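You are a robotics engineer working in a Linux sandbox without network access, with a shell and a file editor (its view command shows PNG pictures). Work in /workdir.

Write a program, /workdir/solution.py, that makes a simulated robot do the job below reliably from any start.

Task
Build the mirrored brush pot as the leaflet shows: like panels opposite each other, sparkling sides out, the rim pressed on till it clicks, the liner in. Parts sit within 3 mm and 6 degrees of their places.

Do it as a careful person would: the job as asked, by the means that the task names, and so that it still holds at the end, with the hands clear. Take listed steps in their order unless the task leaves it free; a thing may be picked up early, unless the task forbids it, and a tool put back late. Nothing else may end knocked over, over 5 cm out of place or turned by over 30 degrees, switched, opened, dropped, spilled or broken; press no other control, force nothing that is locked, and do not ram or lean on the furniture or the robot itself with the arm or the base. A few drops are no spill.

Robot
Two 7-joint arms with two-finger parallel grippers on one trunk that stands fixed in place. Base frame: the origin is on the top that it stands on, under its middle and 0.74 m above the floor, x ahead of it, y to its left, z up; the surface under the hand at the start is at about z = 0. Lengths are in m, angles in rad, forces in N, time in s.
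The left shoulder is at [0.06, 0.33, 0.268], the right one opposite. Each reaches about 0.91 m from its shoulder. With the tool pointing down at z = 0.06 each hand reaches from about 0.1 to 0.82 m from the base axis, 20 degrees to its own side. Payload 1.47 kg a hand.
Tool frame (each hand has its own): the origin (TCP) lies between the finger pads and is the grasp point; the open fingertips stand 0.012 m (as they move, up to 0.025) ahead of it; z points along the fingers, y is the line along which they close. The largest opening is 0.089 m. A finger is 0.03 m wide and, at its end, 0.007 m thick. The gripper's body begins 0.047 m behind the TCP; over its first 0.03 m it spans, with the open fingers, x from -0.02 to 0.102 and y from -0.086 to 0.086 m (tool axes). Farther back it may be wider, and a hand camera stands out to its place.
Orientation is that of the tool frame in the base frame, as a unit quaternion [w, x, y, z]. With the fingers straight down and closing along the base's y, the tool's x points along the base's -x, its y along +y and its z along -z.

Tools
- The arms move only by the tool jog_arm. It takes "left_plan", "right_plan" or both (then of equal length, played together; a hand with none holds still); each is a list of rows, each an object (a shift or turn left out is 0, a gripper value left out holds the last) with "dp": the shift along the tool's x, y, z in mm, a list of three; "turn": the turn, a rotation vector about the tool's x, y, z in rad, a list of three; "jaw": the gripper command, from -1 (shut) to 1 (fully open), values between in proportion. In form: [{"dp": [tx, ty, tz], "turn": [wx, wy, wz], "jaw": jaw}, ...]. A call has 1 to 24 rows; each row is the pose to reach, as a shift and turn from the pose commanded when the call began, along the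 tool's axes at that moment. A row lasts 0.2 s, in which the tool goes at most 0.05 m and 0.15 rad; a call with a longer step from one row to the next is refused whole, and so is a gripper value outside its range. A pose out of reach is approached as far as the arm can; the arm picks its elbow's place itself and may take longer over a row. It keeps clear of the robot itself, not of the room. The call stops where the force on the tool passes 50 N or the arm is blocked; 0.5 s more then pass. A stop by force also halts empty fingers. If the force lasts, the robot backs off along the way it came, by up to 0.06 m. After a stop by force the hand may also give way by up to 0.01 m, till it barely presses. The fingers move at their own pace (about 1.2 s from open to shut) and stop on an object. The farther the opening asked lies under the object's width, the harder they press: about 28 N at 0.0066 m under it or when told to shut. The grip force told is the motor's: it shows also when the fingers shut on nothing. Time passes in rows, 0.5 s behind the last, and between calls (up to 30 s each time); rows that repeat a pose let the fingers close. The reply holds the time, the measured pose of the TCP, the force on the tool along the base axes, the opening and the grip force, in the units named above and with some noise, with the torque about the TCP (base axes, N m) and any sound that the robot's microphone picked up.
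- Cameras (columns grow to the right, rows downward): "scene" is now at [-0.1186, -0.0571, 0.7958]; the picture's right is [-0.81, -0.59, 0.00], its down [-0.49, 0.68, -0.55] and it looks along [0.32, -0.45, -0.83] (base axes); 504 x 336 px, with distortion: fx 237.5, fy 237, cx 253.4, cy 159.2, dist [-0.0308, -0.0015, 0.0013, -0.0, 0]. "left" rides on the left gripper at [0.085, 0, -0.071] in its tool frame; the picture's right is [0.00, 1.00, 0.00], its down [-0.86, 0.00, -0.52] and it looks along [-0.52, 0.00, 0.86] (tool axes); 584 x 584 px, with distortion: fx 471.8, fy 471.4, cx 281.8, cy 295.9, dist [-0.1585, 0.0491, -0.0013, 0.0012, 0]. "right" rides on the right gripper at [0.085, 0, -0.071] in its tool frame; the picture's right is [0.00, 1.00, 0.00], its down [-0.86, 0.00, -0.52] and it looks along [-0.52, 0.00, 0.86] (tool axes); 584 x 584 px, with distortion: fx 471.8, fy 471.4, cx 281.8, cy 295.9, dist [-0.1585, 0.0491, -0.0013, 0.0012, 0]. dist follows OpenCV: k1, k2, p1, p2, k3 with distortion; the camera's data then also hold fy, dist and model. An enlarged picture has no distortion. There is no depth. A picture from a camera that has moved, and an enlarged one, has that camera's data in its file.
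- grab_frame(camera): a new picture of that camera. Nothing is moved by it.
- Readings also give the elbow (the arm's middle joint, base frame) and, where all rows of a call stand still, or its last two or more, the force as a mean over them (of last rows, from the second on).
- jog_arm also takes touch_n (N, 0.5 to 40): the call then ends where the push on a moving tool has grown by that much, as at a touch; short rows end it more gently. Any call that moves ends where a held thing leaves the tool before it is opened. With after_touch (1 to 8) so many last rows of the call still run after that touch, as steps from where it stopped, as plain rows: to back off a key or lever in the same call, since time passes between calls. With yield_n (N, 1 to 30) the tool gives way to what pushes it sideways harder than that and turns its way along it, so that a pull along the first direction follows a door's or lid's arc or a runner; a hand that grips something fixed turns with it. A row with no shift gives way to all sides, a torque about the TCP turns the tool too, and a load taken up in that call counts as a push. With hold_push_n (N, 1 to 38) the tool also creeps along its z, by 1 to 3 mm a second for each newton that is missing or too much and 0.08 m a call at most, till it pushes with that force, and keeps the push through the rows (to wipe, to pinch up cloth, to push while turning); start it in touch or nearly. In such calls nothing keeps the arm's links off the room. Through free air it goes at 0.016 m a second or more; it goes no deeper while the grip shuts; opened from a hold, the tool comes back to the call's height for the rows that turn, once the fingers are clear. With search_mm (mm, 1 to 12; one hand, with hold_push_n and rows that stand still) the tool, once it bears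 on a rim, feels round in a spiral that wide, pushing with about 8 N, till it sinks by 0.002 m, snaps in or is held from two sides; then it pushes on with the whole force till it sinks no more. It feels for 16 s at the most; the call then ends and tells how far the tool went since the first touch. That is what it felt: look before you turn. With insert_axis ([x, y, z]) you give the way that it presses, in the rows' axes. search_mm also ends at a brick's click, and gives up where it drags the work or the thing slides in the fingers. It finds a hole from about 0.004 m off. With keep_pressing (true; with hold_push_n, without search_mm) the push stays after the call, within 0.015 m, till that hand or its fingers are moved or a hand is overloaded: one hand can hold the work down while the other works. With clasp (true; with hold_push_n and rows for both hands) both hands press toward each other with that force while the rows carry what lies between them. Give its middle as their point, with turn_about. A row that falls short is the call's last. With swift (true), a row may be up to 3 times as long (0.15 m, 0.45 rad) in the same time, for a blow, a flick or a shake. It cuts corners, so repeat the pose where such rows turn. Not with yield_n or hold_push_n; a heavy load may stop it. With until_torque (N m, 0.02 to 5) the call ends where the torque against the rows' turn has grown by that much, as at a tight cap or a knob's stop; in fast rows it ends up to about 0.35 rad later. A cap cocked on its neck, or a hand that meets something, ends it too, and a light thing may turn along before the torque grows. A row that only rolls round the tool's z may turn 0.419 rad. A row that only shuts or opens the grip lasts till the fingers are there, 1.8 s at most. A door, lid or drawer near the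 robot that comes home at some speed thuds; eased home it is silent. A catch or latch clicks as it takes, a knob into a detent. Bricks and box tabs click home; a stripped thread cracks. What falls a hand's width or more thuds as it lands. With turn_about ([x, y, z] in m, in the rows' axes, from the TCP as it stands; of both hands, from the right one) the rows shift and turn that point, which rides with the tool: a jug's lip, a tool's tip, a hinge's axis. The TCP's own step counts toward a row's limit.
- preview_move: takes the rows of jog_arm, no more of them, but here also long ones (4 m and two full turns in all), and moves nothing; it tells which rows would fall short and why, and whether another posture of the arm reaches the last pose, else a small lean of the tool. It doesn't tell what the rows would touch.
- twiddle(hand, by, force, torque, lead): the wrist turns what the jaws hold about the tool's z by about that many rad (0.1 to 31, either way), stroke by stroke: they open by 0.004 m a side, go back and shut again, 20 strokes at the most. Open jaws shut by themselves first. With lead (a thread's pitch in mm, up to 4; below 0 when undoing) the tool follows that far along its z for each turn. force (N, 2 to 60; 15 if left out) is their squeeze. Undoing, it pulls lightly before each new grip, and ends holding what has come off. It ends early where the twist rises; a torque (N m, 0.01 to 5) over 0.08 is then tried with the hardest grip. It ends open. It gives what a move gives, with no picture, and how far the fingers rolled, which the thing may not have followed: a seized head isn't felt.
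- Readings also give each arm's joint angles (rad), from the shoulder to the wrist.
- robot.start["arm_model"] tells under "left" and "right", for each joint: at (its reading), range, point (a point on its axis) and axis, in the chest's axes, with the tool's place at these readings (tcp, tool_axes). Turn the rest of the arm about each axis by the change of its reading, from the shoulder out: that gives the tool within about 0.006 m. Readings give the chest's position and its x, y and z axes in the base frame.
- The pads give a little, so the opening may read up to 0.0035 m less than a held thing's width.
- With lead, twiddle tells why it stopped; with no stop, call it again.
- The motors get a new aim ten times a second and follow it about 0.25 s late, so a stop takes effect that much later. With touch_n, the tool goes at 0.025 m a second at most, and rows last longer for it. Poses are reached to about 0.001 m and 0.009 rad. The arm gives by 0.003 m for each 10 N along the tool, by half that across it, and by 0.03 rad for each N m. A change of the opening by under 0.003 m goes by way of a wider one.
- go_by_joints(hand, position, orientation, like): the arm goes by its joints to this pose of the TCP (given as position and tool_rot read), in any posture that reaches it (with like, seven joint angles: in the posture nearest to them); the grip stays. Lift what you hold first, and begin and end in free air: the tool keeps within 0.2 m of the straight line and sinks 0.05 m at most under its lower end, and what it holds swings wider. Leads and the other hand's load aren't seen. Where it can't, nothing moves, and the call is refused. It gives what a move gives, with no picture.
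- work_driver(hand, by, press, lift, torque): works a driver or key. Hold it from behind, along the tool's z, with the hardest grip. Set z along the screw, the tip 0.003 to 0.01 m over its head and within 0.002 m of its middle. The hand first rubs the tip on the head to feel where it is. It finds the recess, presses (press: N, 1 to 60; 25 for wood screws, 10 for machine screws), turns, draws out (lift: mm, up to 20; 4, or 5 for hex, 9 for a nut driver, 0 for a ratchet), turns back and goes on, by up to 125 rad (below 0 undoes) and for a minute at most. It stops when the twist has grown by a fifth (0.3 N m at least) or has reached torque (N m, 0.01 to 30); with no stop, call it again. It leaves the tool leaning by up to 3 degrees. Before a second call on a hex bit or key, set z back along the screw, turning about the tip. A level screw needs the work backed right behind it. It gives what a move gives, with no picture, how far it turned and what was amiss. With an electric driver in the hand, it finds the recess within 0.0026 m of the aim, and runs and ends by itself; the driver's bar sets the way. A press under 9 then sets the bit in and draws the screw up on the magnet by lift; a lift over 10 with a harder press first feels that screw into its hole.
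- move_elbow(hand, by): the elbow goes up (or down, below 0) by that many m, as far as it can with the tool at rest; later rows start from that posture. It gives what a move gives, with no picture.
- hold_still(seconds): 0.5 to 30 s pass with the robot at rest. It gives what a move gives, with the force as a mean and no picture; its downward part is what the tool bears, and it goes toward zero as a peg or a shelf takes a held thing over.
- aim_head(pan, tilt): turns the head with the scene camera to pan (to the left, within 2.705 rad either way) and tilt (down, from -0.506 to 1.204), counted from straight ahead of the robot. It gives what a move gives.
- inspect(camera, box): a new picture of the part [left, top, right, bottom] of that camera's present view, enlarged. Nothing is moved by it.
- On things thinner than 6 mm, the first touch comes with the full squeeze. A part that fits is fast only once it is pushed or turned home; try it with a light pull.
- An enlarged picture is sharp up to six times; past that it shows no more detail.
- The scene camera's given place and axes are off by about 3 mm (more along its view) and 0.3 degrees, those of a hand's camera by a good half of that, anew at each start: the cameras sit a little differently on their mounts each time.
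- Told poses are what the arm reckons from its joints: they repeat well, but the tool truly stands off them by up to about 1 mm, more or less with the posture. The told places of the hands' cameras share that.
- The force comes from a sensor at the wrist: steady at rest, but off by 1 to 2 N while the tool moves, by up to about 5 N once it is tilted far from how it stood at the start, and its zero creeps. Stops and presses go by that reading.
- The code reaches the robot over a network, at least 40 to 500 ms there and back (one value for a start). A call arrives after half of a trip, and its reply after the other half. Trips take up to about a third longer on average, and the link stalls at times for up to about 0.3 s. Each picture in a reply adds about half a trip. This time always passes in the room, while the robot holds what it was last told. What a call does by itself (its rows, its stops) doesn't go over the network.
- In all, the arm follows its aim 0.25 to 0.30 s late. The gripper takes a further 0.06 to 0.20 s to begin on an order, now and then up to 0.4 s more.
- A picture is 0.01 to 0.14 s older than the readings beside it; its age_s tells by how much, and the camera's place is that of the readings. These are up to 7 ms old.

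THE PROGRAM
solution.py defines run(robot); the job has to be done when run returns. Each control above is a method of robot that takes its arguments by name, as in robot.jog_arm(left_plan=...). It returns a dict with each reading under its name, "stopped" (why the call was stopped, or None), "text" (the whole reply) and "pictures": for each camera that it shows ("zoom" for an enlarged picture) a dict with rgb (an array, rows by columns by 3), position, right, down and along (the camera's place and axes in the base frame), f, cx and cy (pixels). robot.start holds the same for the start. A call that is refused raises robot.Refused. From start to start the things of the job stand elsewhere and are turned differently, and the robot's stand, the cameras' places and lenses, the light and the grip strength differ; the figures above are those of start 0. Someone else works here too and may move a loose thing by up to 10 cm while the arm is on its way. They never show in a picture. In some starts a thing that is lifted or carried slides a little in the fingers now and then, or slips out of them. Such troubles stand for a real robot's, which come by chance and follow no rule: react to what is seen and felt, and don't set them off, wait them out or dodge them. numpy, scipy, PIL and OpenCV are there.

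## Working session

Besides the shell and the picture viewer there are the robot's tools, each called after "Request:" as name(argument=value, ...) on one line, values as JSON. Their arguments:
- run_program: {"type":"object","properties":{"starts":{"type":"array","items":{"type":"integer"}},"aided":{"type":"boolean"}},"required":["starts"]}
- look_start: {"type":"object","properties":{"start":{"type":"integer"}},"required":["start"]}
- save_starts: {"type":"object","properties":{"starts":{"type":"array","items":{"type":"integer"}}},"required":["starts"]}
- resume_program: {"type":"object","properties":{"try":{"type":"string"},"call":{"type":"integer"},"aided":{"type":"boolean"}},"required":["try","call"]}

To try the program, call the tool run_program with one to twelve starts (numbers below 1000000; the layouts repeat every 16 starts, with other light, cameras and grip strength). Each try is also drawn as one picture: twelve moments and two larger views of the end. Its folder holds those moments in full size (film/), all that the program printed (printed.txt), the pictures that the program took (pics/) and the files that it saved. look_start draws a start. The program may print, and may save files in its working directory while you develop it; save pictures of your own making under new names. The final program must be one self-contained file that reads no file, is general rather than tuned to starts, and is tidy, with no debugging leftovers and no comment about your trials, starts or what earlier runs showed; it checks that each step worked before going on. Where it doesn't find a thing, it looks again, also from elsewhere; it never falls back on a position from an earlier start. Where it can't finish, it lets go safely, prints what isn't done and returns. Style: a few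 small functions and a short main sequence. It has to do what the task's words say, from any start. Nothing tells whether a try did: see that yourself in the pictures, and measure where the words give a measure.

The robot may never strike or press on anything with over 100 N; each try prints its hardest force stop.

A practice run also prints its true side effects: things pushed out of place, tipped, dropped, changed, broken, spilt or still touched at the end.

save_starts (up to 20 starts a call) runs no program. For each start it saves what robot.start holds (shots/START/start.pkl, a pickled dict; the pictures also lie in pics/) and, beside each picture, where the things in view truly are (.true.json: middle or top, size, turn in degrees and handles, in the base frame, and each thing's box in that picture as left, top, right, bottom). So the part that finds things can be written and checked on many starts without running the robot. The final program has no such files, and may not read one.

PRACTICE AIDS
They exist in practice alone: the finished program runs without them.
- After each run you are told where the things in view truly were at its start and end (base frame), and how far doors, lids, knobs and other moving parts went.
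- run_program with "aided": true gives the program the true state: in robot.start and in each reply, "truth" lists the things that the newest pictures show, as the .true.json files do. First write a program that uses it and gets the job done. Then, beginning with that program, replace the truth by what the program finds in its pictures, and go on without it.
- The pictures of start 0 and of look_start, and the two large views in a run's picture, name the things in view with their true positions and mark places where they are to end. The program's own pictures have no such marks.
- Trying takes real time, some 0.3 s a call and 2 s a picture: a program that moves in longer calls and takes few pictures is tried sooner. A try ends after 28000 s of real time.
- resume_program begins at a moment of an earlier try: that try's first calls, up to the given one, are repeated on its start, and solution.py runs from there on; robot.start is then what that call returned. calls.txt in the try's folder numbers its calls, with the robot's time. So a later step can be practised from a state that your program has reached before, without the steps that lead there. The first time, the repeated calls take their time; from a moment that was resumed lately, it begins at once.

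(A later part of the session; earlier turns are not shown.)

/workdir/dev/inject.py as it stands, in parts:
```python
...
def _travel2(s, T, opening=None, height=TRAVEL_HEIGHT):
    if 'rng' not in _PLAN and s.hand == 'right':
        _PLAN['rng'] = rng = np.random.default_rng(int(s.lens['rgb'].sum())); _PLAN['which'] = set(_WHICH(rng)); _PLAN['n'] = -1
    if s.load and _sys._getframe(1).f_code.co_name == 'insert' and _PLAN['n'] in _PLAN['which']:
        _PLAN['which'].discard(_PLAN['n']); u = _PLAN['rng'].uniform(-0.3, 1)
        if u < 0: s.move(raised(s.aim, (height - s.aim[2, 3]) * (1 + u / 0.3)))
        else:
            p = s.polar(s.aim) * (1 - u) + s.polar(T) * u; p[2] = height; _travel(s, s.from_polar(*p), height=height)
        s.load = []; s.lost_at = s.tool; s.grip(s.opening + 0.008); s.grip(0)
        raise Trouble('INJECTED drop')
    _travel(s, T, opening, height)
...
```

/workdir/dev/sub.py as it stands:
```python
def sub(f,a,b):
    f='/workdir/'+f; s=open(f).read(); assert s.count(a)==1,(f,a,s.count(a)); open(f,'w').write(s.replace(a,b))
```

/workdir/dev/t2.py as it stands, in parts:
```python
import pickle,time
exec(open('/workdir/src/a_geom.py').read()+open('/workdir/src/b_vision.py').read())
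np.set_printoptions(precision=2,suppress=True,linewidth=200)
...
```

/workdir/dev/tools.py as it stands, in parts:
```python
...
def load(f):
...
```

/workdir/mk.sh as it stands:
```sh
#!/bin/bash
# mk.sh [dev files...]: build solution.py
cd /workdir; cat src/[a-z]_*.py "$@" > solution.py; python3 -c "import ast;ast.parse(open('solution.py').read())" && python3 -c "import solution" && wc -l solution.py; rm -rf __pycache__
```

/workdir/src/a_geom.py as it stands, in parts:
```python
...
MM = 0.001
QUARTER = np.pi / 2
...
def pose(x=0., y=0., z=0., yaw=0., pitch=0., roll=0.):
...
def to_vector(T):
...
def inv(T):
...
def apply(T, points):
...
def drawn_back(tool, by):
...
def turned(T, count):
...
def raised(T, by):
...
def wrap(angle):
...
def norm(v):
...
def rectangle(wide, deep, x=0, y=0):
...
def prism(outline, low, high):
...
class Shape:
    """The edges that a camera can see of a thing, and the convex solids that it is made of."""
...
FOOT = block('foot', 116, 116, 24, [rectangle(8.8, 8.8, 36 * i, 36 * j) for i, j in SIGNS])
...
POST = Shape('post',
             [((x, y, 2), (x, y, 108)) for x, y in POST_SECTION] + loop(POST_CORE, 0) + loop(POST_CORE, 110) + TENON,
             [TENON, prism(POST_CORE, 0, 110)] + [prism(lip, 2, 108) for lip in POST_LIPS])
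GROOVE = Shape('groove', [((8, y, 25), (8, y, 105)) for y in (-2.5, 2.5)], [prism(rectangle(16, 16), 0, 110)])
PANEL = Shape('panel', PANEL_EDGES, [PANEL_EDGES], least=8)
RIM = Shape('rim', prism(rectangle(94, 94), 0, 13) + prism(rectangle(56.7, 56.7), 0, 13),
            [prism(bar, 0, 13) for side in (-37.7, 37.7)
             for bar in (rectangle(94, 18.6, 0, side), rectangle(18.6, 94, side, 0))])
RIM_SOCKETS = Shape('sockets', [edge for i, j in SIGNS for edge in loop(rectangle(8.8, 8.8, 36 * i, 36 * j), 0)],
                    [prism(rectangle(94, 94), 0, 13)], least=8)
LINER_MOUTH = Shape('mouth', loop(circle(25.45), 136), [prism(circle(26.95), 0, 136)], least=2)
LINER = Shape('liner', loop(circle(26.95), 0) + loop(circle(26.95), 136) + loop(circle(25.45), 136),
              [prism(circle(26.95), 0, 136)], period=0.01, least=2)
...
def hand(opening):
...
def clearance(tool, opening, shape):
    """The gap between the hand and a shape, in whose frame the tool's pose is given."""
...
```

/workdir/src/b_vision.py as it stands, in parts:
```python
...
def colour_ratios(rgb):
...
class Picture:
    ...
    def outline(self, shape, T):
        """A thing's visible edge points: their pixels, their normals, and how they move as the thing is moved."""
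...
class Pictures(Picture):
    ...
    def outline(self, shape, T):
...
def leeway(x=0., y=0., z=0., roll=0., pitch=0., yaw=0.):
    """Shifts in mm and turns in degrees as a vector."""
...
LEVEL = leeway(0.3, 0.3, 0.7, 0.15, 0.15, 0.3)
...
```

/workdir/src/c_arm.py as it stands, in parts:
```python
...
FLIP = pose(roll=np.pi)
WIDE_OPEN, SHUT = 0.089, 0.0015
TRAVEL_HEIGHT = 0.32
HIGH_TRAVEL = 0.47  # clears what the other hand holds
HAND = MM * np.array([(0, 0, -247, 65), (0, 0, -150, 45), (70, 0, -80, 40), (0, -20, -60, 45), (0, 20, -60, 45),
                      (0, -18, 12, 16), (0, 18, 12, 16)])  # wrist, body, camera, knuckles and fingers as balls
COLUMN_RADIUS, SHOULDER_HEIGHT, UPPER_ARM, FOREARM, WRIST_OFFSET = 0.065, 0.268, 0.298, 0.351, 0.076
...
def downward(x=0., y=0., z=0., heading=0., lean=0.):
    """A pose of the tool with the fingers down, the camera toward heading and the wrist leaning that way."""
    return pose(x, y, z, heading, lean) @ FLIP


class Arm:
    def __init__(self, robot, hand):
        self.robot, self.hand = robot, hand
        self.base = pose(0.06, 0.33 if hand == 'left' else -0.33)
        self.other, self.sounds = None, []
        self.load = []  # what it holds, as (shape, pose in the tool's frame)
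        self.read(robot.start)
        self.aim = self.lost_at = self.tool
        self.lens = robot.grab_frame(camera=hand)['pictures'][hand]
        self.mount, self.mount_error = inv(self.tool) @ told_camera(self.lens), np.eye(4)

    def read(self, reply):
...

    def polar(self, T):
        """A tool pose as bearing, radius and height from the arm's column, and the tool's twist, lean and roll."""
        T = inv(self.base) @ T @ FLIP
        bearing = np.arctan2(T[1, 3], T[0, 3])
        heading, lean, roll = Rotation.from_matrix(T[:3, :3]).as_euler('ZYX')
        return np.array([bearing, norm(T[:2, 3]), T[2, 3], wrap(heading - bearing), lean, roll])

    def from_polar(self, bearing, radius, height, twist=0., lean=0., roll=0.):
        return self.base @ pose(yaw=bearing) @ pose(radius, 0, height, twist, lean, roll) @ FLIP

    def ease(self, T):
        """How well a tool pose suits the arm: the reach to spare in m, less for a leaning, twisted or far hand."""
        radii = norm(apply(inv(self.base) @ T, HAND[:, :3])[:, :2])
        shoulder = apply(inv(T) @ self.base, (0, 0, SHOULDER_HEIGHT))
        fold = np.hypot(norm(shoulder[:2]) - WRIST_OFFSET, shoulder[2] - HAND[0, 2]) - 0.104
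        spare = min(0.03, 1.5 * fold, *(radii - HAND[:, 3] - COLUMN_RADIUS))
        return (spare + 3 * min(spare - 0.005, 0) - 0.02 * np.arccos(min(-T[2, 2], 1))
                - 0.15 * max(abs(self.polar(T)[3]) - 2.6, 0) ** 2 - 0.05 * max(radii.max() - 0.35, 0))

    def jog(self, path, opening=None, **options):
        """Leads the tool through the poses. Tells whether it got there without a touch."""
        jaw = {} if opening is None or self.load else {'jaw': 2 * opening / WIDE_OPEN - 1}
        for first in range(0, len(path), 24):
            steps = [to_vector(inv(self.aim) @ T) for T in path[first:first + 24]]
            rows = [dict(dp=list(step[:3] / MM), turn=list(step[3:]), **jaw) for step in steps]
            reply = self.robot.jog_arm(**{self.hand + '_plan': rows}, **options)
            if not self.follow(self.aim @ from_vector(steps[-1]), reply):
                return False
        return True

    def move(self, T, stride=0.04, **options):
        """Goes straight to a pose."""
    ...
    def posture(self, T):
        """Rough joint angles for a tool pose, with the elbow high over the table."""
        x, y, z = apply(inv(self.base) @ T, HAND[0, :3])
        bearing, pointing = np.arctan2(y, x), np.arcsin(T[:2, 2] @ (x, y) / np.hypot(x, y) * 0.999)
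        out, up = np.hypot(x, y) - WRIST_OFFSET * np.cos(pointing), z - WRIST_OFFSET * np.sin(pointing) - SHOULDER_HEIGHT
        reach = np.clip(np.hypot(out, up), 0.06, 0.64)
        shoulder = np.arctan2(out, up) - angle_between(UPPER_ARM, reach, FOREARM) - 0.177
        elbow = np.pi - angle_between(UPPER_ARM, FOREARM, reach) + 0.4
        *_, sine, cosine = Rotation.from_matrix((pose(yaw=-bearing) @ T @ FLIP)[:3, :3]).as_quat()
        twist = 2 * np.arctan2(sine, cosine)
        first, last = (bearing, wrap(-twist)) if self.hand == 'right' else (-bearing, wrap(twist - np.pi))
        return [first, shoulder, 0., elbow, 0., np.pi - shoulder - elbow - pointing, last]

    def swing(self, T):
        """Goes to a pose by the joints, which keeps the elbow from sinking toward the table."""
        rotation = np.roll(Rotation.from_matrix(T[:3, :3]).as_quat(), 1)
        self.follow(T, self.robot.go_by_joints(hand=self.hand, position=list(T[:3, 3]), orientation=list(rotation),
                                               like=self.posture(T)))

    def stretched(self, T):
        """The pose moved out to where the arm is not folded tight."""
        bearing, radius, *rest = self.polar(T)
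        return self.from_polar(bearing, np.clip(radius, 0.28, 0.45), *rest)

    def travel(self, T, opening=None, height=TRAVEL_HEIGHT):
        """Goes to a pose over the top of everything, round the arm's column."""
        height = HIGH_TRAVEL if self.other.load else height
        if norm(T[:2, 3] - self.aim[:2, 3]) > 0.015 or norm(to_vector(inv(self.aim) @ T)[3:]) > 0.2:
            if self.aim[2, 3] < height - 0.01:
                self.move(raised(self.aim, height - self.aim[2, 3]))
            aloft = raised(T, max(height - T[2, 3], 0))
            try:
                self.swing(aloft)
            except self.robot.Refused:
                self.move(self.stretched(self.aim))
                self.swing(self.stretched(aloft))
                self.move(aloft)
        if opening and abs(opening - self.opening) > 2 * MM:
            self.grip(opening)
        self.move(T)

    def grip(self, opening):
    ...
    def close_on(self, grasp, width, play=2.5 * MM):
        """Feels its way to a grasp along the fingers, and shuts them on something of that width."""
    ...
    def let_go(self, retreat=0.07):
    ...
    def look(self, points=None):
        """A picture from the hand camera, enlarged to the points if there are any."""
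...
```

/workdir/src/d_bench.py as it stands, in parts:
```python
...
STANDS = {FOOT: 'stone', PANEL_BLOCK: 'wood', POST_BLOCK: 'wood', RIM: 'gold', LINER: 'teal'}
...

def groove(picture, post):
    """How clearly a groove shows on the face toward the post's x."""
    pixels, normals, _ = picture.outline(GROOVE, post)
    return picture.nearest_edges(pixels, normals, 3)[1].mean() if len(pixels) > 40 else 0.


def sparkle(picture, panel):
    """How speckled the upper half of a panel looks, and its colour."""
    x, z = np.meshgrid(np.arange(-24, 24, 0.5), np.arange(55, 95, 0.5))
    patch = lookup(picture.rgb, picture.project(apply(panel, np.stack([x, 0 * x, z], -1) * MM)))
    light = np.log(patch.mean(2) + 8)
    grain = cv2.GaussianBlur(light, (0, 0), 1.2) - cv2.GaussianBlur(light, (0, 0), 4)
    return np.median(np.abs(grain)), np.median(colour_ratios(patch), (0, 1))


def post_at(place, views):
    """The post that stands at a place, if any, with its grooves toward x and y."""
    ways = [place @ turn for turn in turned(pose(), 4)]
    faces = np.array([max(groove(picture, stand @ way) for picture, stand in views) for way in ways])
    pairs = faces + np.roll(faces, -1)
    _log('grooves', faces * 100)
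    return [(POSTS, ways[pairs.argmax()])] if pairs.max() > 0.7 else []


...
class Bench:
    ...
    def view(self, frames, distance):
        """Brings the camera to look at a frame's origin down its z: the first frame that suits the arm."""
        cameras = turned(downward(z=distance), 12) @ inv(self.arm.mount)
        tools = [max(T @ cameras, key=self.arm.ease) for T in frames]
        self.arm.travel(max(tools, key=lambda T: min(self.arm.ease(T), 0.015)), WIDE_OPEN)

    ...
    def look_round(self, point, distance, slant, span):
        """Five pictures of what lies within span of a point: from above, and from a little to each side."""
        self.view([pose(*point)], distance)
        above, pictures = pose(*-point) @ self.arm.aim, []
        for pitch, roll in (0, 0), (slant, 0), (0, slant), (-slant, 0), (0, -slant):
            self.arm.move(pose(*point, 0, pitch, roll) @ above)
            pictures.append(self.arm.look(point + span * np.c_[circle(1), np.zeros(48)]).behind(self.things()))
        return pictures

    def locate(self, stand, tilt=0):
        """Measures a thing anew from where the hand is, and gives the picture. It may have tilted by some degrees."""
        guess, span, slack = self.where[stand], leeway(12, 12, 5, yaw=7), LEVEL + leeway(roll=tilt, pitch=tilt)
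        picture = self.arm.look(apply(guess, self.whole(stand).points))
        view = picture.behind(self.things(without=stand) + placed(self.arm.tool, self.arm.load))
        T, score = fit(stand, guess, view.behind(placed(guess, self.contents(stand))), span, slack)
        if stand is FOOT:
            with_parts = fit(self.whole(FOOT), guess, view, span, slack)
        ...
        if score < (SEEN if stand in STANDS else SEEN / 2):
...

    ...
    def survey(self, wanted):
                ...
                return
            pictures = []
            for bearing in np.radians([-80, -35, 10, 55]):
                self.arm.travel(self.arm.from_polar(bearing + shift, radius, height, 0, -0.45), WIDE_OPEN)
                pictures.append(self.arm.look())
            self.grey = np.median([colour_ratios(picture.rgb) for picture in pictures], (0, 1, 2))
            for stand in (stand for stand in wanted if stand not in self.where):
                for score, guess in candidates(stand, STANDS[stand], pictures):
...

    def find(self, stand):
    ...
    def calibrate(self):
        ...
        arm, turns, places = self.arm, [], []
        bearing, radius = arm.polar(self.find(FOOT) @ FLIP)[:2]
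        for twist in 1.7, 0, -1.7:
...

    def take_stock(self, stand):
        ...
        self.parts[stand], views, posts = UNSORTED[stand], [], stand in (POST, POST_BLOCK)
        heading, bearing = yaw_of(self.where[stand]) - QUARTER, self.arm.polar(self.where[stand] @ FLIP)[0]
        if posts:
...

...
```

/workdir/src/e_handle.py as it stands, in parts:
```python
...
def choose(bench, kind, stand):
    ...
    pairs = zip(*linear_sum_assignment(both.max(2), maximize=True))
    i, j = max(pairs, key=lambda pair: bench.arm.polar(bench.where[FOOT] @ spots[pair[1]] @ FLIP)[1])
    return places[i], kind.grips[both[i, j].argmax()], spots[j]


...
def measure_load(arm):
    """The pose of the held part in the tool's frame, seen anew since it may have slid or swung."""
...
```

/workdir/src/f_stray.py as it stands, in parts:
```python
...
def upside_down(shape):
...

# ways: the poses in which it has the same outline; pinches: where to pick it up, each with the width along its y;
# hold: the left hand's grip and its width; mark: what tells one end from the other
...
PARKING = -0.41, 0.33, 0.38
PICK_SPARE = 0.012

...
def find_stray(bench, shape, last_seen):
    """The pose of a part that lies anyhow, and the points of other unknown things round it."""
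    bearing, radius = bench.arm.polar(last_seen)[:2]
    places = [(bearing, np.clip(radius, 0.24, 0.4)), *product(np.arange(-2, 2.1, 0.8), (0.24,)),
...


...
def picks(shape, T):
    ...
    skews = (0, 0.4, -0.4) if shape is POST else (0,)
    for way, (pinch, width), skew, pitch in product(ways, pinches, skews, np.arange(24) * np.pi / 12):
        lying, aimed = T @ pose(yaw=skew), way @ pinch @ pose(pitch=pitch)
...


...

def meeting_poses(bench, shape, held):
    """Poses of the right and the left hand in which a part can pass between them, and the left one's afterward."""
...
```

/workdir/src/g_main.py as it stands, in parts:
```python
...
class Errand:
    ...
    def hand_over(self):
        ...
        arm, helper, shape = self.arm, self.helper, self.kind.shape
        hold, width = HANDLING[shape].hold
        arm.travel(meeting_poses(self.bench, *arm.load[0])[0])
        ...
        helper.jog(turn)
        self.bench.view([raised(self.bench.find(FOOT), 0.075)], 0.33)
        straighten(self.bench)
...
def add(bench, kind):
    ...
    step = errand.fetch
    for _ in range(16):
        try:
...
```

```bash
cd /workdir && cp -r src /tmp/src_v3 && cat > /tmp/ed.py <<'EOF'
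exec(open('/workdir/dev/sub.py').read())
f='src/c_arm.py'
sub(f,"""        self.other, self.sounds = None, []
""","""        self.other, self.sounds, self.wall = None, [], -1.  # wall: the y at which the room ends
""")
s=open('/workdir/'+f).read()
a=s.index("    def polar(self, T):"); b=s.index("    def jog(self")
s=s[:a]+'''    def polar(self, T):
        """Bearing and radius of a pose from the arm's column."""
        x, y = (T - self.base)[:2, 3]
        return np.arctan2(y, x), np.hypot(x, y)

    def from_polar(self, bearing, radius, height, twist=0., lean=0.):
        return self.base @ pose(yaw=bearing) @ downward(radius, 0, height, twist, lean)

    def ease(self, T):
        """How well a tool pose suits the arm: the room to spare in m, less for a leaning, twisted or far hand."""
        balls, tilt = apply(T, HAND[:, :3]), np.arccos(min(-T[2, 2], 1))
        radii, shoulder = norm(balls[:, :2] - self.base[:2, 3]), apply(inv(T) @ self.base, (0, 0, SHOULDER_HEIGHT))
        fold = np.hypot(norm(shoulder[:2]) - WRIST_OFFSET, shoulder[2] - HAND[0, 2]) - 0.104
        spare = min(0.03, 1.5 * fold, *(np.minimum(radii - COLUMN_RADIUS, balls[:, 1] - self.wall - 0.02) - HAND[:, 3]))
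        return (spare + 3 * min(spare - 0.005, 0) - 0.02 * tilt - 0.2 * max(tilt - 0.8, 0)
                - 0.15 * max(abs(twist_of(T, self.polar(T)[0])) - 2.6, 0) ** 2 - 0.05 * max(radii.max() - 0.35, 0))

    def roomy(self, T, least_radius=0.):
        """The pose shifted out from the column, and so far off the wall that the hand can turn there."""
        bearing, radius = self.polar(T)
        T = pose(*apply(pose(yaw=bearing), (max(least_radius - radius, 0), 0, 0))) @ T
        return pose(y=max(self.wall + 0.13 - min(T[1, 3], apply(T, HAND[0, :3])[1] + 0.03), 0)) @ T

'''+s[b:]
a=s.index("        *_, sine, cosine"); b=s.index("    def swing(self")
s=s[:a]+'''        side = 1 if self.hand == 'right' else -1
        return [side * bearing, shoulder, 0., elbow, 0., np.pi - shoulder - elbow - pointing, -side * twist_of(T, bearing)]

'''+s[b:]
a=s.index("    def stretched(self"); b=s.index("        if opening and abs(")
s=s[:a]+'''    def cross(self, start, end, least_radius):
        for go, T in ((self.move, start), (self.move, self.roomy(start, least_radius)),
                      (self.swing, self.roomy(end, least_radius)), (self.move, end)):
            if not np.allclose(T, self.aim, atol=0.015):
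                go(T)

    def travel(self, T, opening=None, height=TRAVEL_HEIGHT):
        """Goes to a pose over the top of everything, round the arm's column."""
        if norm(T[:2, 3] - self.aim[:2, 3]) > 0.015 or norm(to_vector(inv(self.aim) @ T)[3:]) > 0.2:
            height = HIGH_TRAVEL if self.other.load else height
            ends = [raised(end, max(height - end[2, 3], 0)) for end in (self.aim, T)]
            try:
                self.cross(*ends, 0.)
            except self.robot.Refused:
                self.cross(*ends, 0.28)
'''+s[b:]
s=s.replace('''    return pose(x, y, z, heading, lean) @ FLIP

''','''    return pose(x, y, z, heading, lean) @ FLIP


def twist_of(tool, bearing):
    """How far the hand is turned about its axis from having the camera toward the bearing."""
    *_, sine, cosine = Rotation.from_matrix((tool @ FLIP)[:3, :3]).as_quat()
    return wrap(2 * np.arctan2(sine, cosine) - bearing)

''')
open('/workdir/'+f,'w').write(s)

f='src/d_bench.py'
sub(f,'''def groove(picture, post):
    """How clearly a groove shows on the face toward the post's x."""
    pixels, normals, _ = picture.outline(GROOVE, post)
''','''def shows(picture, shape, T):
    """How clearly the edges of a shape show at about that pose."""
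    pixels, normals, _ = picture.outline(shape, T)
''')
sub(f,"max(groove(picture, stand @ way) for","max(shows(picture, GROOVE, stand @ way) for")
sub(f,'''def sparkle(picture''','''def wall_in(picture):
    """The y at which the table meets the wall on the right."""
    return next((y for y in np.arange(-0.7, -0.97, -0.004) if shows(picture, SKIRTING, pose(y=y)) > 0.5), -0.97)


def sparkle(picture''')
sub(f,"self.arm.travel(max(tools, key=lambda T: min(self.arm.ease(T), 0.015)), WIDE_OPEN)","self.arm.travel(self.arm.roomy(max(tools, key=lambda T: min(self.arm.ease(T), 0.015))), WIDE_OPEN)")
sub(f,"self.arm.move(pose(*point, 0, pitch, roll) @ above)","self.arm.move(self.arm.roomy(pose(*point, 0, pitch, roll) @ above))")
sub(f,'''                self.arm.travel(self.arm.from_polar(bearing + shift, radius, height, 0, -0.45), WIDE_OPEN)
                pictures.append(self.arm.look())
            self.grey = np.median([colour_ratios(picture.rgb) for picture in pictures], (0, 1, 2))
''','''                arm.travel(arm.roomy(arm.from_polar(bearing + shift, radius, height, 0, -0.45)), WIDE_OPEN)
                pictures.append(arm.look())
            if self.grey is None:
                arm.wall, self.grey = wall_in(pictures[0]), np.median([colour_ratios(p.rgb) for p in pictures], (0, 1, 2))
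''')
sub(f,"            pictures = []\n            for bearing","            arm, pictures = self.arm, []\n            for bearing")
sub(f,"arm.polar(self.find(FOOT) @ FLIP)[:2]","arm.polar(self.find(FOOT))")
sub(f,"self.arm.polar(self.where[stand] @ FLIP)[0]","self.arm.polar(self.where[stand])[0]")
sub(f,'''    def locate(self, stand, tilt=0):
        """Measures a thing anew from where the hand is, and gives the picture. It may have tilted by some degrees."""
        guess, span, slack = self.where[stand], leeway(12, 12, 5, yaw=7), LEVEL + leeway(roll=tilt, pitch=tilt)
''','''    def locate(self, stand, tilt=0):
        """Measures a thing anew from where the hand is, and gives the picture. It may have tilted by some degrees."""
        guess, slack = self.where[stand], LEVEL + leeway(roll=tilt, pitch=tilt)
        span = leeway(12, 12, 5, yaw=7) if stand in STANDS else leeway(6, 6, 6)
''')
sub('src/a_geom.py',"PANEL = Shape(","SKIRTING = Shape('skirting', [((0, 0, 0), (300, 0, 0))], [prism(rectangle(300, 2, 150, -2), 0, 100)])\nPANEL = Shape(")
sub('src/e_handle.py',"spots[pair[1]] @ FLIP)[1]","spots[pair[1]])[1]")

f='src/f_stray.py'
s=open('/workdir/'+f).read()
a=s.index("# ways: the poses"); b=s.index("PICK_SPARE =")
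s=s[:a]+'''def sideways(x, z):
    return downward(x, 0, z, np.pi, -QUARTER)


# ways: the poses in which it has the same outline; pinches: where to pick it up; holds: the left hand's grips;
# both with the width between the fingers; mark: what tells one end from the other
Handling = namedtuple('Handling', 'ways pinches holds mark')
HANDLING = {
    POST: Handling(turned(pose(), 4) + turned(upside_down(POST), 4), [(pose(z=z), 0.016) for z in (0.07, 0.09, 0.11)],
                   [(sideways(0.008, 0.018), 0.016)], None),
    PANEL: Handling(turned(pose(), 2) + turned(upside_down(PANEL), 2),
                    [(pose(z=z, yaw=QUARTER), 0.062) for z in (0.075, 0.09)] + [(pose(0.012, 0, 0.088), 0.004)],
                    [(sideways(0.02, 0.018), 0.004), (pose(yaw=QUARTER) @ sideways(0.008, 0.02), 0.062)], None),
    RIM: Handling(turned(pose(), 4), [(pose(0, 0.0375, 0.0065), 0.019), (pose(0, 0.0375, 0.0065, roll=QUARTER), 0.013)],
                  [(sideways(0.045, 0.0065) @ pose(yaw=side), 0.013) for side in (QUARTER, -QUARTER)], RIM_SOCKETS),
    LINER: Handling(turned(pose(), 24), [(pose(z=z), 0.054) for z in (0.08, 0.115)],
                    [(sideways(0.008, 0.02), 0.054)], LINER_MOUTH)}
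MEETING = -1.065, 0.54, 0.3  # where the left hand takes a part: bearing, radius and height from its column
PARKING = 0., 0.3, 0.38
'''+s[b:]
a=s.index("def meeting_poses")
s=s[:a]+'''Pass = namedtuple('Pass', 'giving taking hold width')


def best_pass(bench, shape, held):
    """Poses of the right and the left hand in which the held part can pass between them."""
    arm, level = bench.arm, bench.helper.from_polar(*MEETING, 0, -QUARTER)

    def merit(way):
        gap = clearance(inv(way.taking) @ way.giving, round(arm.opening + 0.015, 3), hand(way.width + 0.02))
        return arm.ease(way.giving) + 4 * min(gap, 0.015) + 0.001 * way.taking[2, 0]

    rolls = level @ [pose(yaw=k * np.pi / 8) for k in range(-7, 8)]
    return max((Pass(taking @ inv(hold) @ way @ inv(held), taking, hold, width) for taking, way, (hold, width)
                in product(rolls, HANDLING[shape].ways, HANDLING[shape].holds)), key=merit)


def park(helper):
    if helper.opening < WIDE_OPEN - 2 * MM:
        helper.let_go(0.1)
        helper.grip(WIDE_OPEN)
    helper.travel(helper.from_polar(*PARKING), height=PARKING[2])
'''
s=s.replace("bench.arm.polar(last_seen)[:2]","bench.arm.polar(last_seen)")
open('/workdir/'+f,'w').write(s)

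f='src/g_main.py'
s=open('/workdir/'+f).read()
a=s.index("        hold, width = HANDLING[shape].hold"); b=s.index("        self.bench.view([raised(self.bench.find(FOOT), 0.075)]")
s=s[:a]+'''        arm.travel(best_pass(self.bench, *arm.load[0]).giving)
        giving, taking, hold, width = best_pass(self.bench, shape, measure_load(arm))
        arm.travel(giving)
        helper.travel(raised(drawn_back(taking, 0.09), HIGH_TRAVEL - MEETING[2]), width + 0.02)
        helper.swing(drawn_back(taking, 0.09))
        helper.close_on(taking, width, 4 * MM)
        helper.load = [(shape, inv(hold))]
        arm.let_go(0.16)
        helper.move(helper.from_polar(*MEETING, 0, -QUARTER))
'''+s[b:]
open('/workdir/'+f,'w').write(s)
sub('dev/inject.py',"p = s.polar(s.aim) * (1 - u) + s.polar(T) * u; p[2] = height; _travel","P = lambda T: np.r_[s.polar(T), height, twist_of(T, s.polar(T)[0])]; p = P(s.aim) * (1 - u) + P(T) * u; _travel")
EOF
python3 /tmp/ed.py && sed -i 's/^_WHICH = .*/_WHICH = lambda rng: [8, 9]/' dev/inject.py && ./mk.sh dev/trace.py dev/inject.py; cat dev/drop.py | head -60; grep -E "^[0-9]+ t.*take_hold|== step" runs/022_start58/log.txt | tail -12 | cut -c1-120
```

```text
1345 solution.py

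def _run(robot):
    left = Arm(robot, 'left')
    left.move(raised(left.tool, 0.38 - left.tool[2, 3]))
    left.move(pose(*((0.36, 0.2, 0.38) - left.tool[:3, 3])) @ left.tool)
    bench = Bench(Arm(robot, 'right')); arm = bench.arm
    rng = np.random.default_rng(int(arm.lens['rgb'].sum()))
    bench.survey(list(STANDS)); bench.calibrate()
    out = []
    def drop(kind):
        bench.survey([FOOT, kind.stand])
        if not stock(bench, kind): bench.count_posts() if kind is POSTS else bench.count_panels()
        part, grip, spot = choose(bench, kind)
        take_hold(bench, kind, kind.stand, part @ grip)
        bench.parts[kind.stand] = [entry for entry in bench.parts[kind.stand] if entry[1] is not part]
        bench.where.pop(kind.shape, None)
        arm.move(raised(arm.aim, 0.03), 0.006)
        paths = []; jog = arm.jog; arm.jog = lambda path, opening: paths.append(path)
        arm.travel(raised(bench.where[FOOT] @ spot @ grip, kind.depth + 0.02), height=0.175 + grip[2, 3]); del arm.jog
        arm.jog(paths[0][:rng.integers(2, len(paths[0]) + 1)])
        arm.grip(arm.opening + 0.008); at = arm.tool
        b, r = arm.polar(at)[:2]
        C = arm.from_polar(b, np.clip(r, 0.24, 0.4), 0) @ FLIP
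        bench.view(C, 0.4); T0 = arm.aim; pics = []
        for pitch, roll in (0, 0), (.2, 0), (0, .2), (-.2, 0), (0, -.2):
            arm.move(C @ pose(pitch=pitch, roll=roll) @ inv(C) @ T0)
            p = arm.look(apply(C, [(1, 1, 0), (-1, -1, 0), (1, -1, 0), (-1, 1, 0)]))
            pics.append((p.data, p.camera, [(s.name, M) for s, M in p.in_view]))
        out.append(dict(kind=kind.name, shape=kind.shape.name, at=at, pics=pics, things=[(s.name, M) for s, M in bench.things()]))
        _pk.dump(out, open('drops.pkl', 'wb'))
    for _ in range(rng.integers(1, 4)):
        add(bench, POSTS)
        if _ == 0: make_room(bench)
    for kind in [[POSTS, MIRRORS, RIMS, GLITTERS, LINERS][k] for k in rng.permutation(5)]:
        try: drop(kind)
        except Trouble as t: print(kind.name, t); let_go(arm)
223 t362 move<take_hold [  93.5 -188.9   85.7] F [ 0.2 -0.6  0.7] o36.7 g0 e522 q7 -0.39  
224 t365 move<take_hold [  93.5 -189.4   30.5] F [ 0.4 -0.9  0.6] o36.7 g0 e554 q7 -0.34  
225 t366 grip<take_hold [  93.5 -189.5   30.5] F [ 0.4 -1.1  0.3] o18.7 g28 e554 q7 -0.34  
249 t401 move<take_hold [ 160.5 -848.1  191.2] F [ 0.5 -0.7  0.3] o72.0 g0 e542 q7 -2.49  
250 t404 move<take_hold [ 161.2 -847.9  136.2] F [ 0.5 -0.7  0.5] o72.0 g0 e533 q7 -2.49  
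251 t406 grip<take_hold [ 161.1 -847.9  136.4] F [ 0.5 -0.9  0.5] o53.6 g27 e533 q7 -2.49  
267 t433 move<take_hold [ 257.9 -479.4  228.1] F [ 0.2 -0.9  0.5] o71.6 g0 e504 q7 -0.56  
268 t436 move<take_hold [ 257.6 -479.   172.9] F [ 0.3 -0.8  0.7] o71.6 g0 e513 q7 -0.55  
269 t438 grip<take_hold [ 257.5 -479.   172.8] F [ 0.6 -0.6  1. ] o53.3 g27 e512 q7 -0.55  
277 t449 move<take_hold [ 258.6 -479.   228.2] F [ 0.7 -0.8  0.2] o71.6 g0 e507 q7 -2.16  
278 t452 move<take_hold [ 257.6 -478.4  173. ] F [ 0.6 -0.9  0.4] o71.6 g0 e514 q7 -2.15  
279 t454 grip<take_hold [ 257.7 -478.4  173.2] F [ 0.4 -1.1  0.9] o53.3 g27 e514 q7 -2.15  
```

```bash
cd /workdir && cat > /tmp/ed.py <<'EOF'
exec(open('/workdir/dev/sub.py').read())
sub('src/g_main.py',"helper.move(helper.from_polar(*MEETING, 0, -QUARTER))","helper.swing(helper.from_polar(*MEETING, 0, -QUARTER) @ pose(yaw=-np.arctan2(hold[2, 1], hold[2, 0])))")
sub('src/g_main.py',"range(16)","range(24)")
EOF
python3 /tmp/ed.py; ls -t dev | head; cat dev/x1.py | head -40; ./mk.sh dev/trace.py dev/inject.py; nproc
```

```text
inject.py
t17.py
trace.py
t16.py
t15.py
t14.py
t13.py
x1.py
t12.py
st.py

def _run(robot):
    arm = Arm(robot, 'right'); T = arm.tool
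    pts = np.array([(0.239 + i * .06, -.345 + j * .06, z) for i, j in SIGNS for z in (0.02, .145)])
    def show():
        arm.look(pts); print([(t['name'][:7], t['centre'], t['tilt']) for t in _S['truth'] if norm(np.subtract(t['centre'][:2], (.239, -.345))) < .07 and t['tilt']])
    show()
    arm.grip(0.019); show()
    arm.move(raised(arm.aim, 0.07), 0.015); show()
1345 solution.py
2
```

Request:
run_program(starts=[49,55,57,62], aided=true)

```text
start 49: the program ran to its end; ended at 709 s after 378 calls; force stops 0; side effects: pot liner is still touched; picture: runs/027_start49/film.png
truly, at the start (base frame, m): stone pot foot middle [0.206, -0.226, 0.012], turned -87.0 degrees; grooved post middle [0.116, -0.051, 0.079], turned -178.0 degrees; crushed mirror panel middle [0.226, -0.379, 0.064], turned -62.0 degrees; grooved post middle [0.118, -0.109, 0.079], turned -178.0 degrees; glitter panel middle [0.268, -0.463, 0.064], turned -62.0 degrees; grooved post middle [0.174, -0.049, 0.079], turned -178.0 degrees; crushed mirror panel middle [0.272, -0.354, 0.064], turned -62.0 degrees; grooved post middle [0.176, -0.107, 0.079], turned -178.0 degrees; glitter panel middle [0.314, -0.438, 0.064], turned -62.0 degrees; teal pot liner middle [0.134, -0.455, 0.068], turned 61.0 degrees; square pot rim middle [0.36, -0.019, 0.009], turned -113.0 degrees; brush pot leaflet middle [0.525, -0.368, 0.133], turned -96.0 degrees; braced canvas middle [0.27, 0.195, 0.008], turned 0.0 degrees; post block middle [0.146, -0.079, 0.012], turned -88.0 degrees; panel block middle [0.27, -0.409, 0.017], turned -62.0 degrees
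truly, at the end (base frame, m): stone pot foot middle [0.206, -0.226, 0.012], turned -87.0 degrees; grooved post middle [0.172, -0.263, 0.079], turned 3.0 degrees; crushed mirror panel middle [0.205, -0.19, 0.078], turned -177.0 degrees; grooved post middle [0.244, -0.26, 0.079], turned 92.0 degrees; glitter panel middle [0.242, -0.224, 0.078], turned 92.0 degrees; grooved post middle [0.169, -0.192, 0.079], turned -88.0 degrees; crushed mirror panel middle [0.208, -0.262, 0.078], turned 2.0 degrees; grooved post middle [0.241, -0.188, 0.079], turned -177.0 degrees; glitter panel middle [0.17, -0.228, 0.078], turned -88.0 degrees; teal pot liner middle [0.183, -0.327, 0.098], turned 158.0 degrees; square pot rim middle [0.206, -0.226, 0.143], turned 2.0 degrees; post block middle [0.146, -0.079, 0.012], turned -88.0 degrees; braced canvas middle [0.27, 0.195, 0.008], turned 0.0 degrees; panel block middle [0.27, -0.409, 0.017], turned -62.0 degrees
rim: INJECTED drop
liner: INJECTED drop
^
  File "solution.py", line 1222, in add
    step = step()
  File "solution.py", line 1174, in retrieve
    pick = best_pick(bench, shape, T, clutter, self.tried)
  File "solution.py", line 1092, in best_pick
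    _log('picks', [(round(merit(p), 3), round(bench.arm.ease(p.tool), 3), round(1000 * clearance(p.tool, p.width + PICK_SPARE, around)), p.width, bench.arm.polar(p.tool).round(2).tolist()) for p in [max(picks(shape, T), key=merit)]])
                                                                                                                                                  ^^^^^^^^^^^^^^^^^^^^^^^^^^^^^
AttributeError: 'tuple' object has no attribute 'round'. Did you mean: 'count'?

start 55: the program ran to its end; ended at 541 s after 310 calls; force stops 0; side effects: none; picture: runs/027_start55/film.png
truly, at the start (base frame, m): stone pot foot middle [0.222, -0.344, 0.012], turned 115.0 degrees; grooved post middle [0.148, -0.143, 0.079], turned 175.0 degrees; crushed mirror panel middle [0.237, -0.509, 0.064], turned -108.0 degrees; grooved post middle [0.142, -0.201, 0.079], turned 175.0 degrees; glitter panel middle [0.205, -0.597, 0.064], turned -108.0 degrees; grooved post middle [0.205, -0.148, 0.079], turned 175.0 degrees; crushed mirror panel middle [0.287, -0.525, 0.064], turned -108.0 degrees; grooved post middle [0.2, -0.206, 0.079], turned 175.0 degrees; glitter panel middle [0.254, -0.614, 0.064], turned -108.0 degrees; teal pot liner middle [0.08, -0.479, 0.068], turned 53.0 degrees; square pot rim middle [0.173, -0.038, 0.009], turned 83.0 degrees; braced canvas middle [0.27, 0.095, 0.008], turned 0.0 degrees; panel block middle [0.246, -0.561, 0.017], turned -108.0 degrees; post block middle [0.174, -0.174, 0.012], turned -95.0 degrees; short frame moulding middle [0.275, 0.217, 0.011], turned -180.0 degrees
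truly, at the end (base frame, m): stone pot foot middle [0.24, -0.339, 0.012], turned 121.0 degrees; grooved post middle [0.228, -0.388, 0.079], turned 30.0 degrees; crushed mirror panel middle [0.21, -0.358, 0.078], turned -59.0 degrees; grooved post middle [0.253, -0.29, 0.079], turned -147.0 degrees; glitter panel middle [0.259, -0.37, 0.078], turned 31.0 degrees; grooved post middle [0.191, -0.327, 0.079], turned -59.0 degrees; crushed mirror panel middle [0.271, -0.321, 0.078], turned 121.0 degrees; grooved post middle [0.29, -0.351, 0.079], turned 122.0 degrees; glitter panel middle [0.222, -0.308, 0.078], turned -149.0 degrees; teal pot liner middle [0.08, -0.479, 0.068], turned 53.0 degrees; square pot rim middle [0.302, -0.199, 0.009], turned -153.0 degrees; post block middle [0.174, -0.174, 0.012], turned -95.0 degrees; brush pot leaflet middle [0.495, -0.455, 0.133], turned -81.0 degrees; braced canvas middle [0.27, 0.095, 0.008], turned 0.0 degrees; short frame moulding middle [0.275, 0.295, 0.011], turned -180.0 degrees; short frame moulding middle [0.275, 0.217, 0.011], turned -180.0 degrees
rim: INJECTED drop
^
  File "solution.py", line 1222, in add
    step = step()
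  File "solution.py", line 1174, in retrieve
    pick = best_pick(bench, shape, T, clutter, self.tried)
  File "solution.py", line 1092, in best_pick
    _log('picks', [(round(merit(p), 3), round(bench.arm.ease(p.tool), 3), round(1000 * clearance(p.tool, p.width + PICK_SPARE, around)), p.width, bench.arm.polar(p.tool).round(2).tolist()) for p in [max(picks(shape, T), key=merit)]])
                                                                                                                                                  ^^^^^^^^^^^^^^^^^^^^^^^^^^^^^
AttributeError: 'tuple' object has no attribute 'round'. Did you mean: 'count'?

start 57: the program ran to its end; ended at 630 s after 340 calls; force stops 0; side effects: none; picture: runs/027_start57/film.png
truly, at the start (base frame, m): stone pot foot middle [0.228, -0.343, 0.012], turned 66.0 degrees; grooved post middle [0.206, -0.169, 0.079], turned 180.0 degrees; crushed mirror panel middle [0.23, -0.501, 0.064], turned -78.0 degrees; grooved post middle [0.206, -0.227, 0.079], turned 180.0 degrees; glitter panel middle [0.247, -0.593, 0.064], turned -78.0 degrees; grooved post middle [0.264, -0.169, 0.079], turned 180.0 degrees; crushed mirror panel middle [0.281, -0.49, 0.064], turned -78.0 degrees; grooved post middle [0.264, -0.227, 0.079], turned 180.0 degrees; glitter panel middle [0.297, -0.583, 0.064], turned -78.0 degrees; teal pot liner middle [0.055, -0.513, 0.068], turned 124.0 degrees; square pot rim middle [0.206, -0.072, 0.009], turned 18.0 degrees; braced canvas middle [0.27, 0.095, 0.008], turned 0.0 degrees; short frame moulding middle [0.275, 0.216, 0.011], turned 180.0 degrees; post block middle [0.235, -0.198, 0.012], turned -90.0 degrees; panel block middle [0.264, -0.542, 0.017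], turned -78.0 degrees; short frame moulding middle [0.275, 0.294, 0.011], turned 180.0 degrees
truly, at the end (base frame, m): stone pot foot middle [0.239, -0.345, 0.012], turned 61.0 degrees; grooved post middle [0.19, -0.36, 0.079], turned -28.0 degrees; crushed mirror panel middle [0.222, -0.377, 0.078], turned -29.0 degrees; grooved post middle [0.288, -0.331, 0.079], turned 151.0 degrees; glitter panel middle [0.271, -0.363, 0.078], turned 61.0 degrees; grooved post middle [0.253, -0.394, 0.079], turned 62.0 degrees; crushed mirror panel middle [0.256, -0.314, 0.078], turned 151.0 degrees; grooved post middle [0.225, -0.296, 0.079], turned -119.0 degrees; glitter panel middle [0.208, -0.328, 0.078], turned -119.0 degrees; teal pot liner middle [0.096, -0.514, 0.068], turned 134.0 degrees; square pot rim middle [0.186, -0.019, 0.017], turned 59.0 degrees; post block middle [0.235, -0.198, 0.012], turned -90.0 degrees; braced canvas middle [0.27, 0.095, 0.008], turned 0.0 degrees; short frame moulding middle [0.275, 0.294, 0.011], turned 180.0 degrees; short frame moulding middle [0.275, 0.216, 0.011], turned 180.0 degrees; picture frame leaflet middle [0.569, 0.52, 0.133], turned -90.0 degrees
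post: it slipped out of the fingers
rim: INJECTED drop
^
  File "solution.py", line 1222, in add
    step = step()
  File "solution.py", line 1174, in retrieve
    pick = best_pick(bench, shape, T, clutter, self.tried)
  File "solution.py", line 1092, in best_pick
    _log('picks', [(round(merit(p), 3), round(bench.arm.ease(p.tool), 3), round(1000 * clearance(p.tool, p.width + PICK_SPARE, around)), p.width, bench.arm.polar(p.tool).round(2).tolist()) for p in [max(picks(shape, T), key=merit)]])
                                                                                                                                                  ^^^^^^^^^^^^^^^^^^^^^^^^^^^^^
AttributeError: 'tuple' object has no attribute 'round'. Did you mean: 'count'?

start 62: the program ran to its end; ended at 656 s after 417 calls; force stops 0; side effects: none; picture: runs/027_start62/film.png
truly, at the start (base frame, m): stone pot foot middle [0.187, -0.403, 0.012], turned 80.0 degrees; grooved post middle [0.203, -0.234, 0.079], turned 178.0 degrees; crushed mirror panel middle [0.255, -0.541, 0.064], turned -97.0 degrees; grooved post middle [0.201, -0.292, 0.079], turned 178.0 degrees; glitter panel middle [0.24, -0.634, 0.064], turned -97.0 degrees; grooved post middle [0.261, -0.235, 0.079], turned 178.0 degrees; crushed mirror panel middle [0.307, -0.547, 0.064], turned -97.0 degrees; grooved post middle [0.259, -0.293, 0.079], turned 178.0 degrees; glitter panel middle [0.292, -0.64, 0.064], turned -97.0 degrees; teal pot liner middle [0.051, -0.507, 0.068], turned 46.0 degrees; square pot rim middle [0.414, -0.121, 0.009], turned 129.0 degrees; braced canvas middle [0.27, 0.045, 0.008], turned 0.0 degrees; post block middle [0.231, -0.264, 0.012], turned -92.0 degrees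; short frame moulding middle [0.275, 0.166, 0.011], turned 180.0 degrees; panel block middle [0.274, -0.591, 0.017], turned -97.0 degrees; short frame moulding middle [0.275, 0.244, 0.011], turned 180.0 degrees
truly, at the end (base frame, m): stone pot foot middle [0.22, -0.413, 0.012], turned 87.0 degrees; grooved post middle [0.182, -0.448, 0.079], turned -3.0 degrees; grooved post middle [0.258, -0.379, 0.079], turned 177.0 degrees; glitter panel middle [0.185, -0.412, 0.078], turned -93.0 degrees; grooved post middle [0.186, -0.376, 0.079], turned -92.0 degrees; crushed mirror panel middle [0.222, -0.378, 0.078], turned 177.0 degrees; glitter panel middle [0.256, -0.415, 0.078], turned 87.0 degrees; teal pot liner middle [0.221, -0.412, 0.092], turned 57.0 degrees; square pot rim middle [0.22, -0.413, 0.143], turned 177.0 degrees; post block middle [0.231, -0.263, 0.012], turned -92.0 degrees; panel block middle [0.273, -0.591, 0.017], turned -97.0 degrees; brush pot leaflet middle [0.541, -0.468, 0.133], turned -75.0 degrees; picture frame leaflet middle [0.569, 0.47, 0.133], turned -90.0 degrees; short frame moulding middle [0.275, 0.244, 0.011], turned 180.0 degrees; short frame moulding middle [0.275, 0.166, 0.011], turned 180.0 degrees
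rim: INJECTED drop
liner: INJECTED drop
VERDICT 10 parts, worst mm/deg [1.4 1. ]
```

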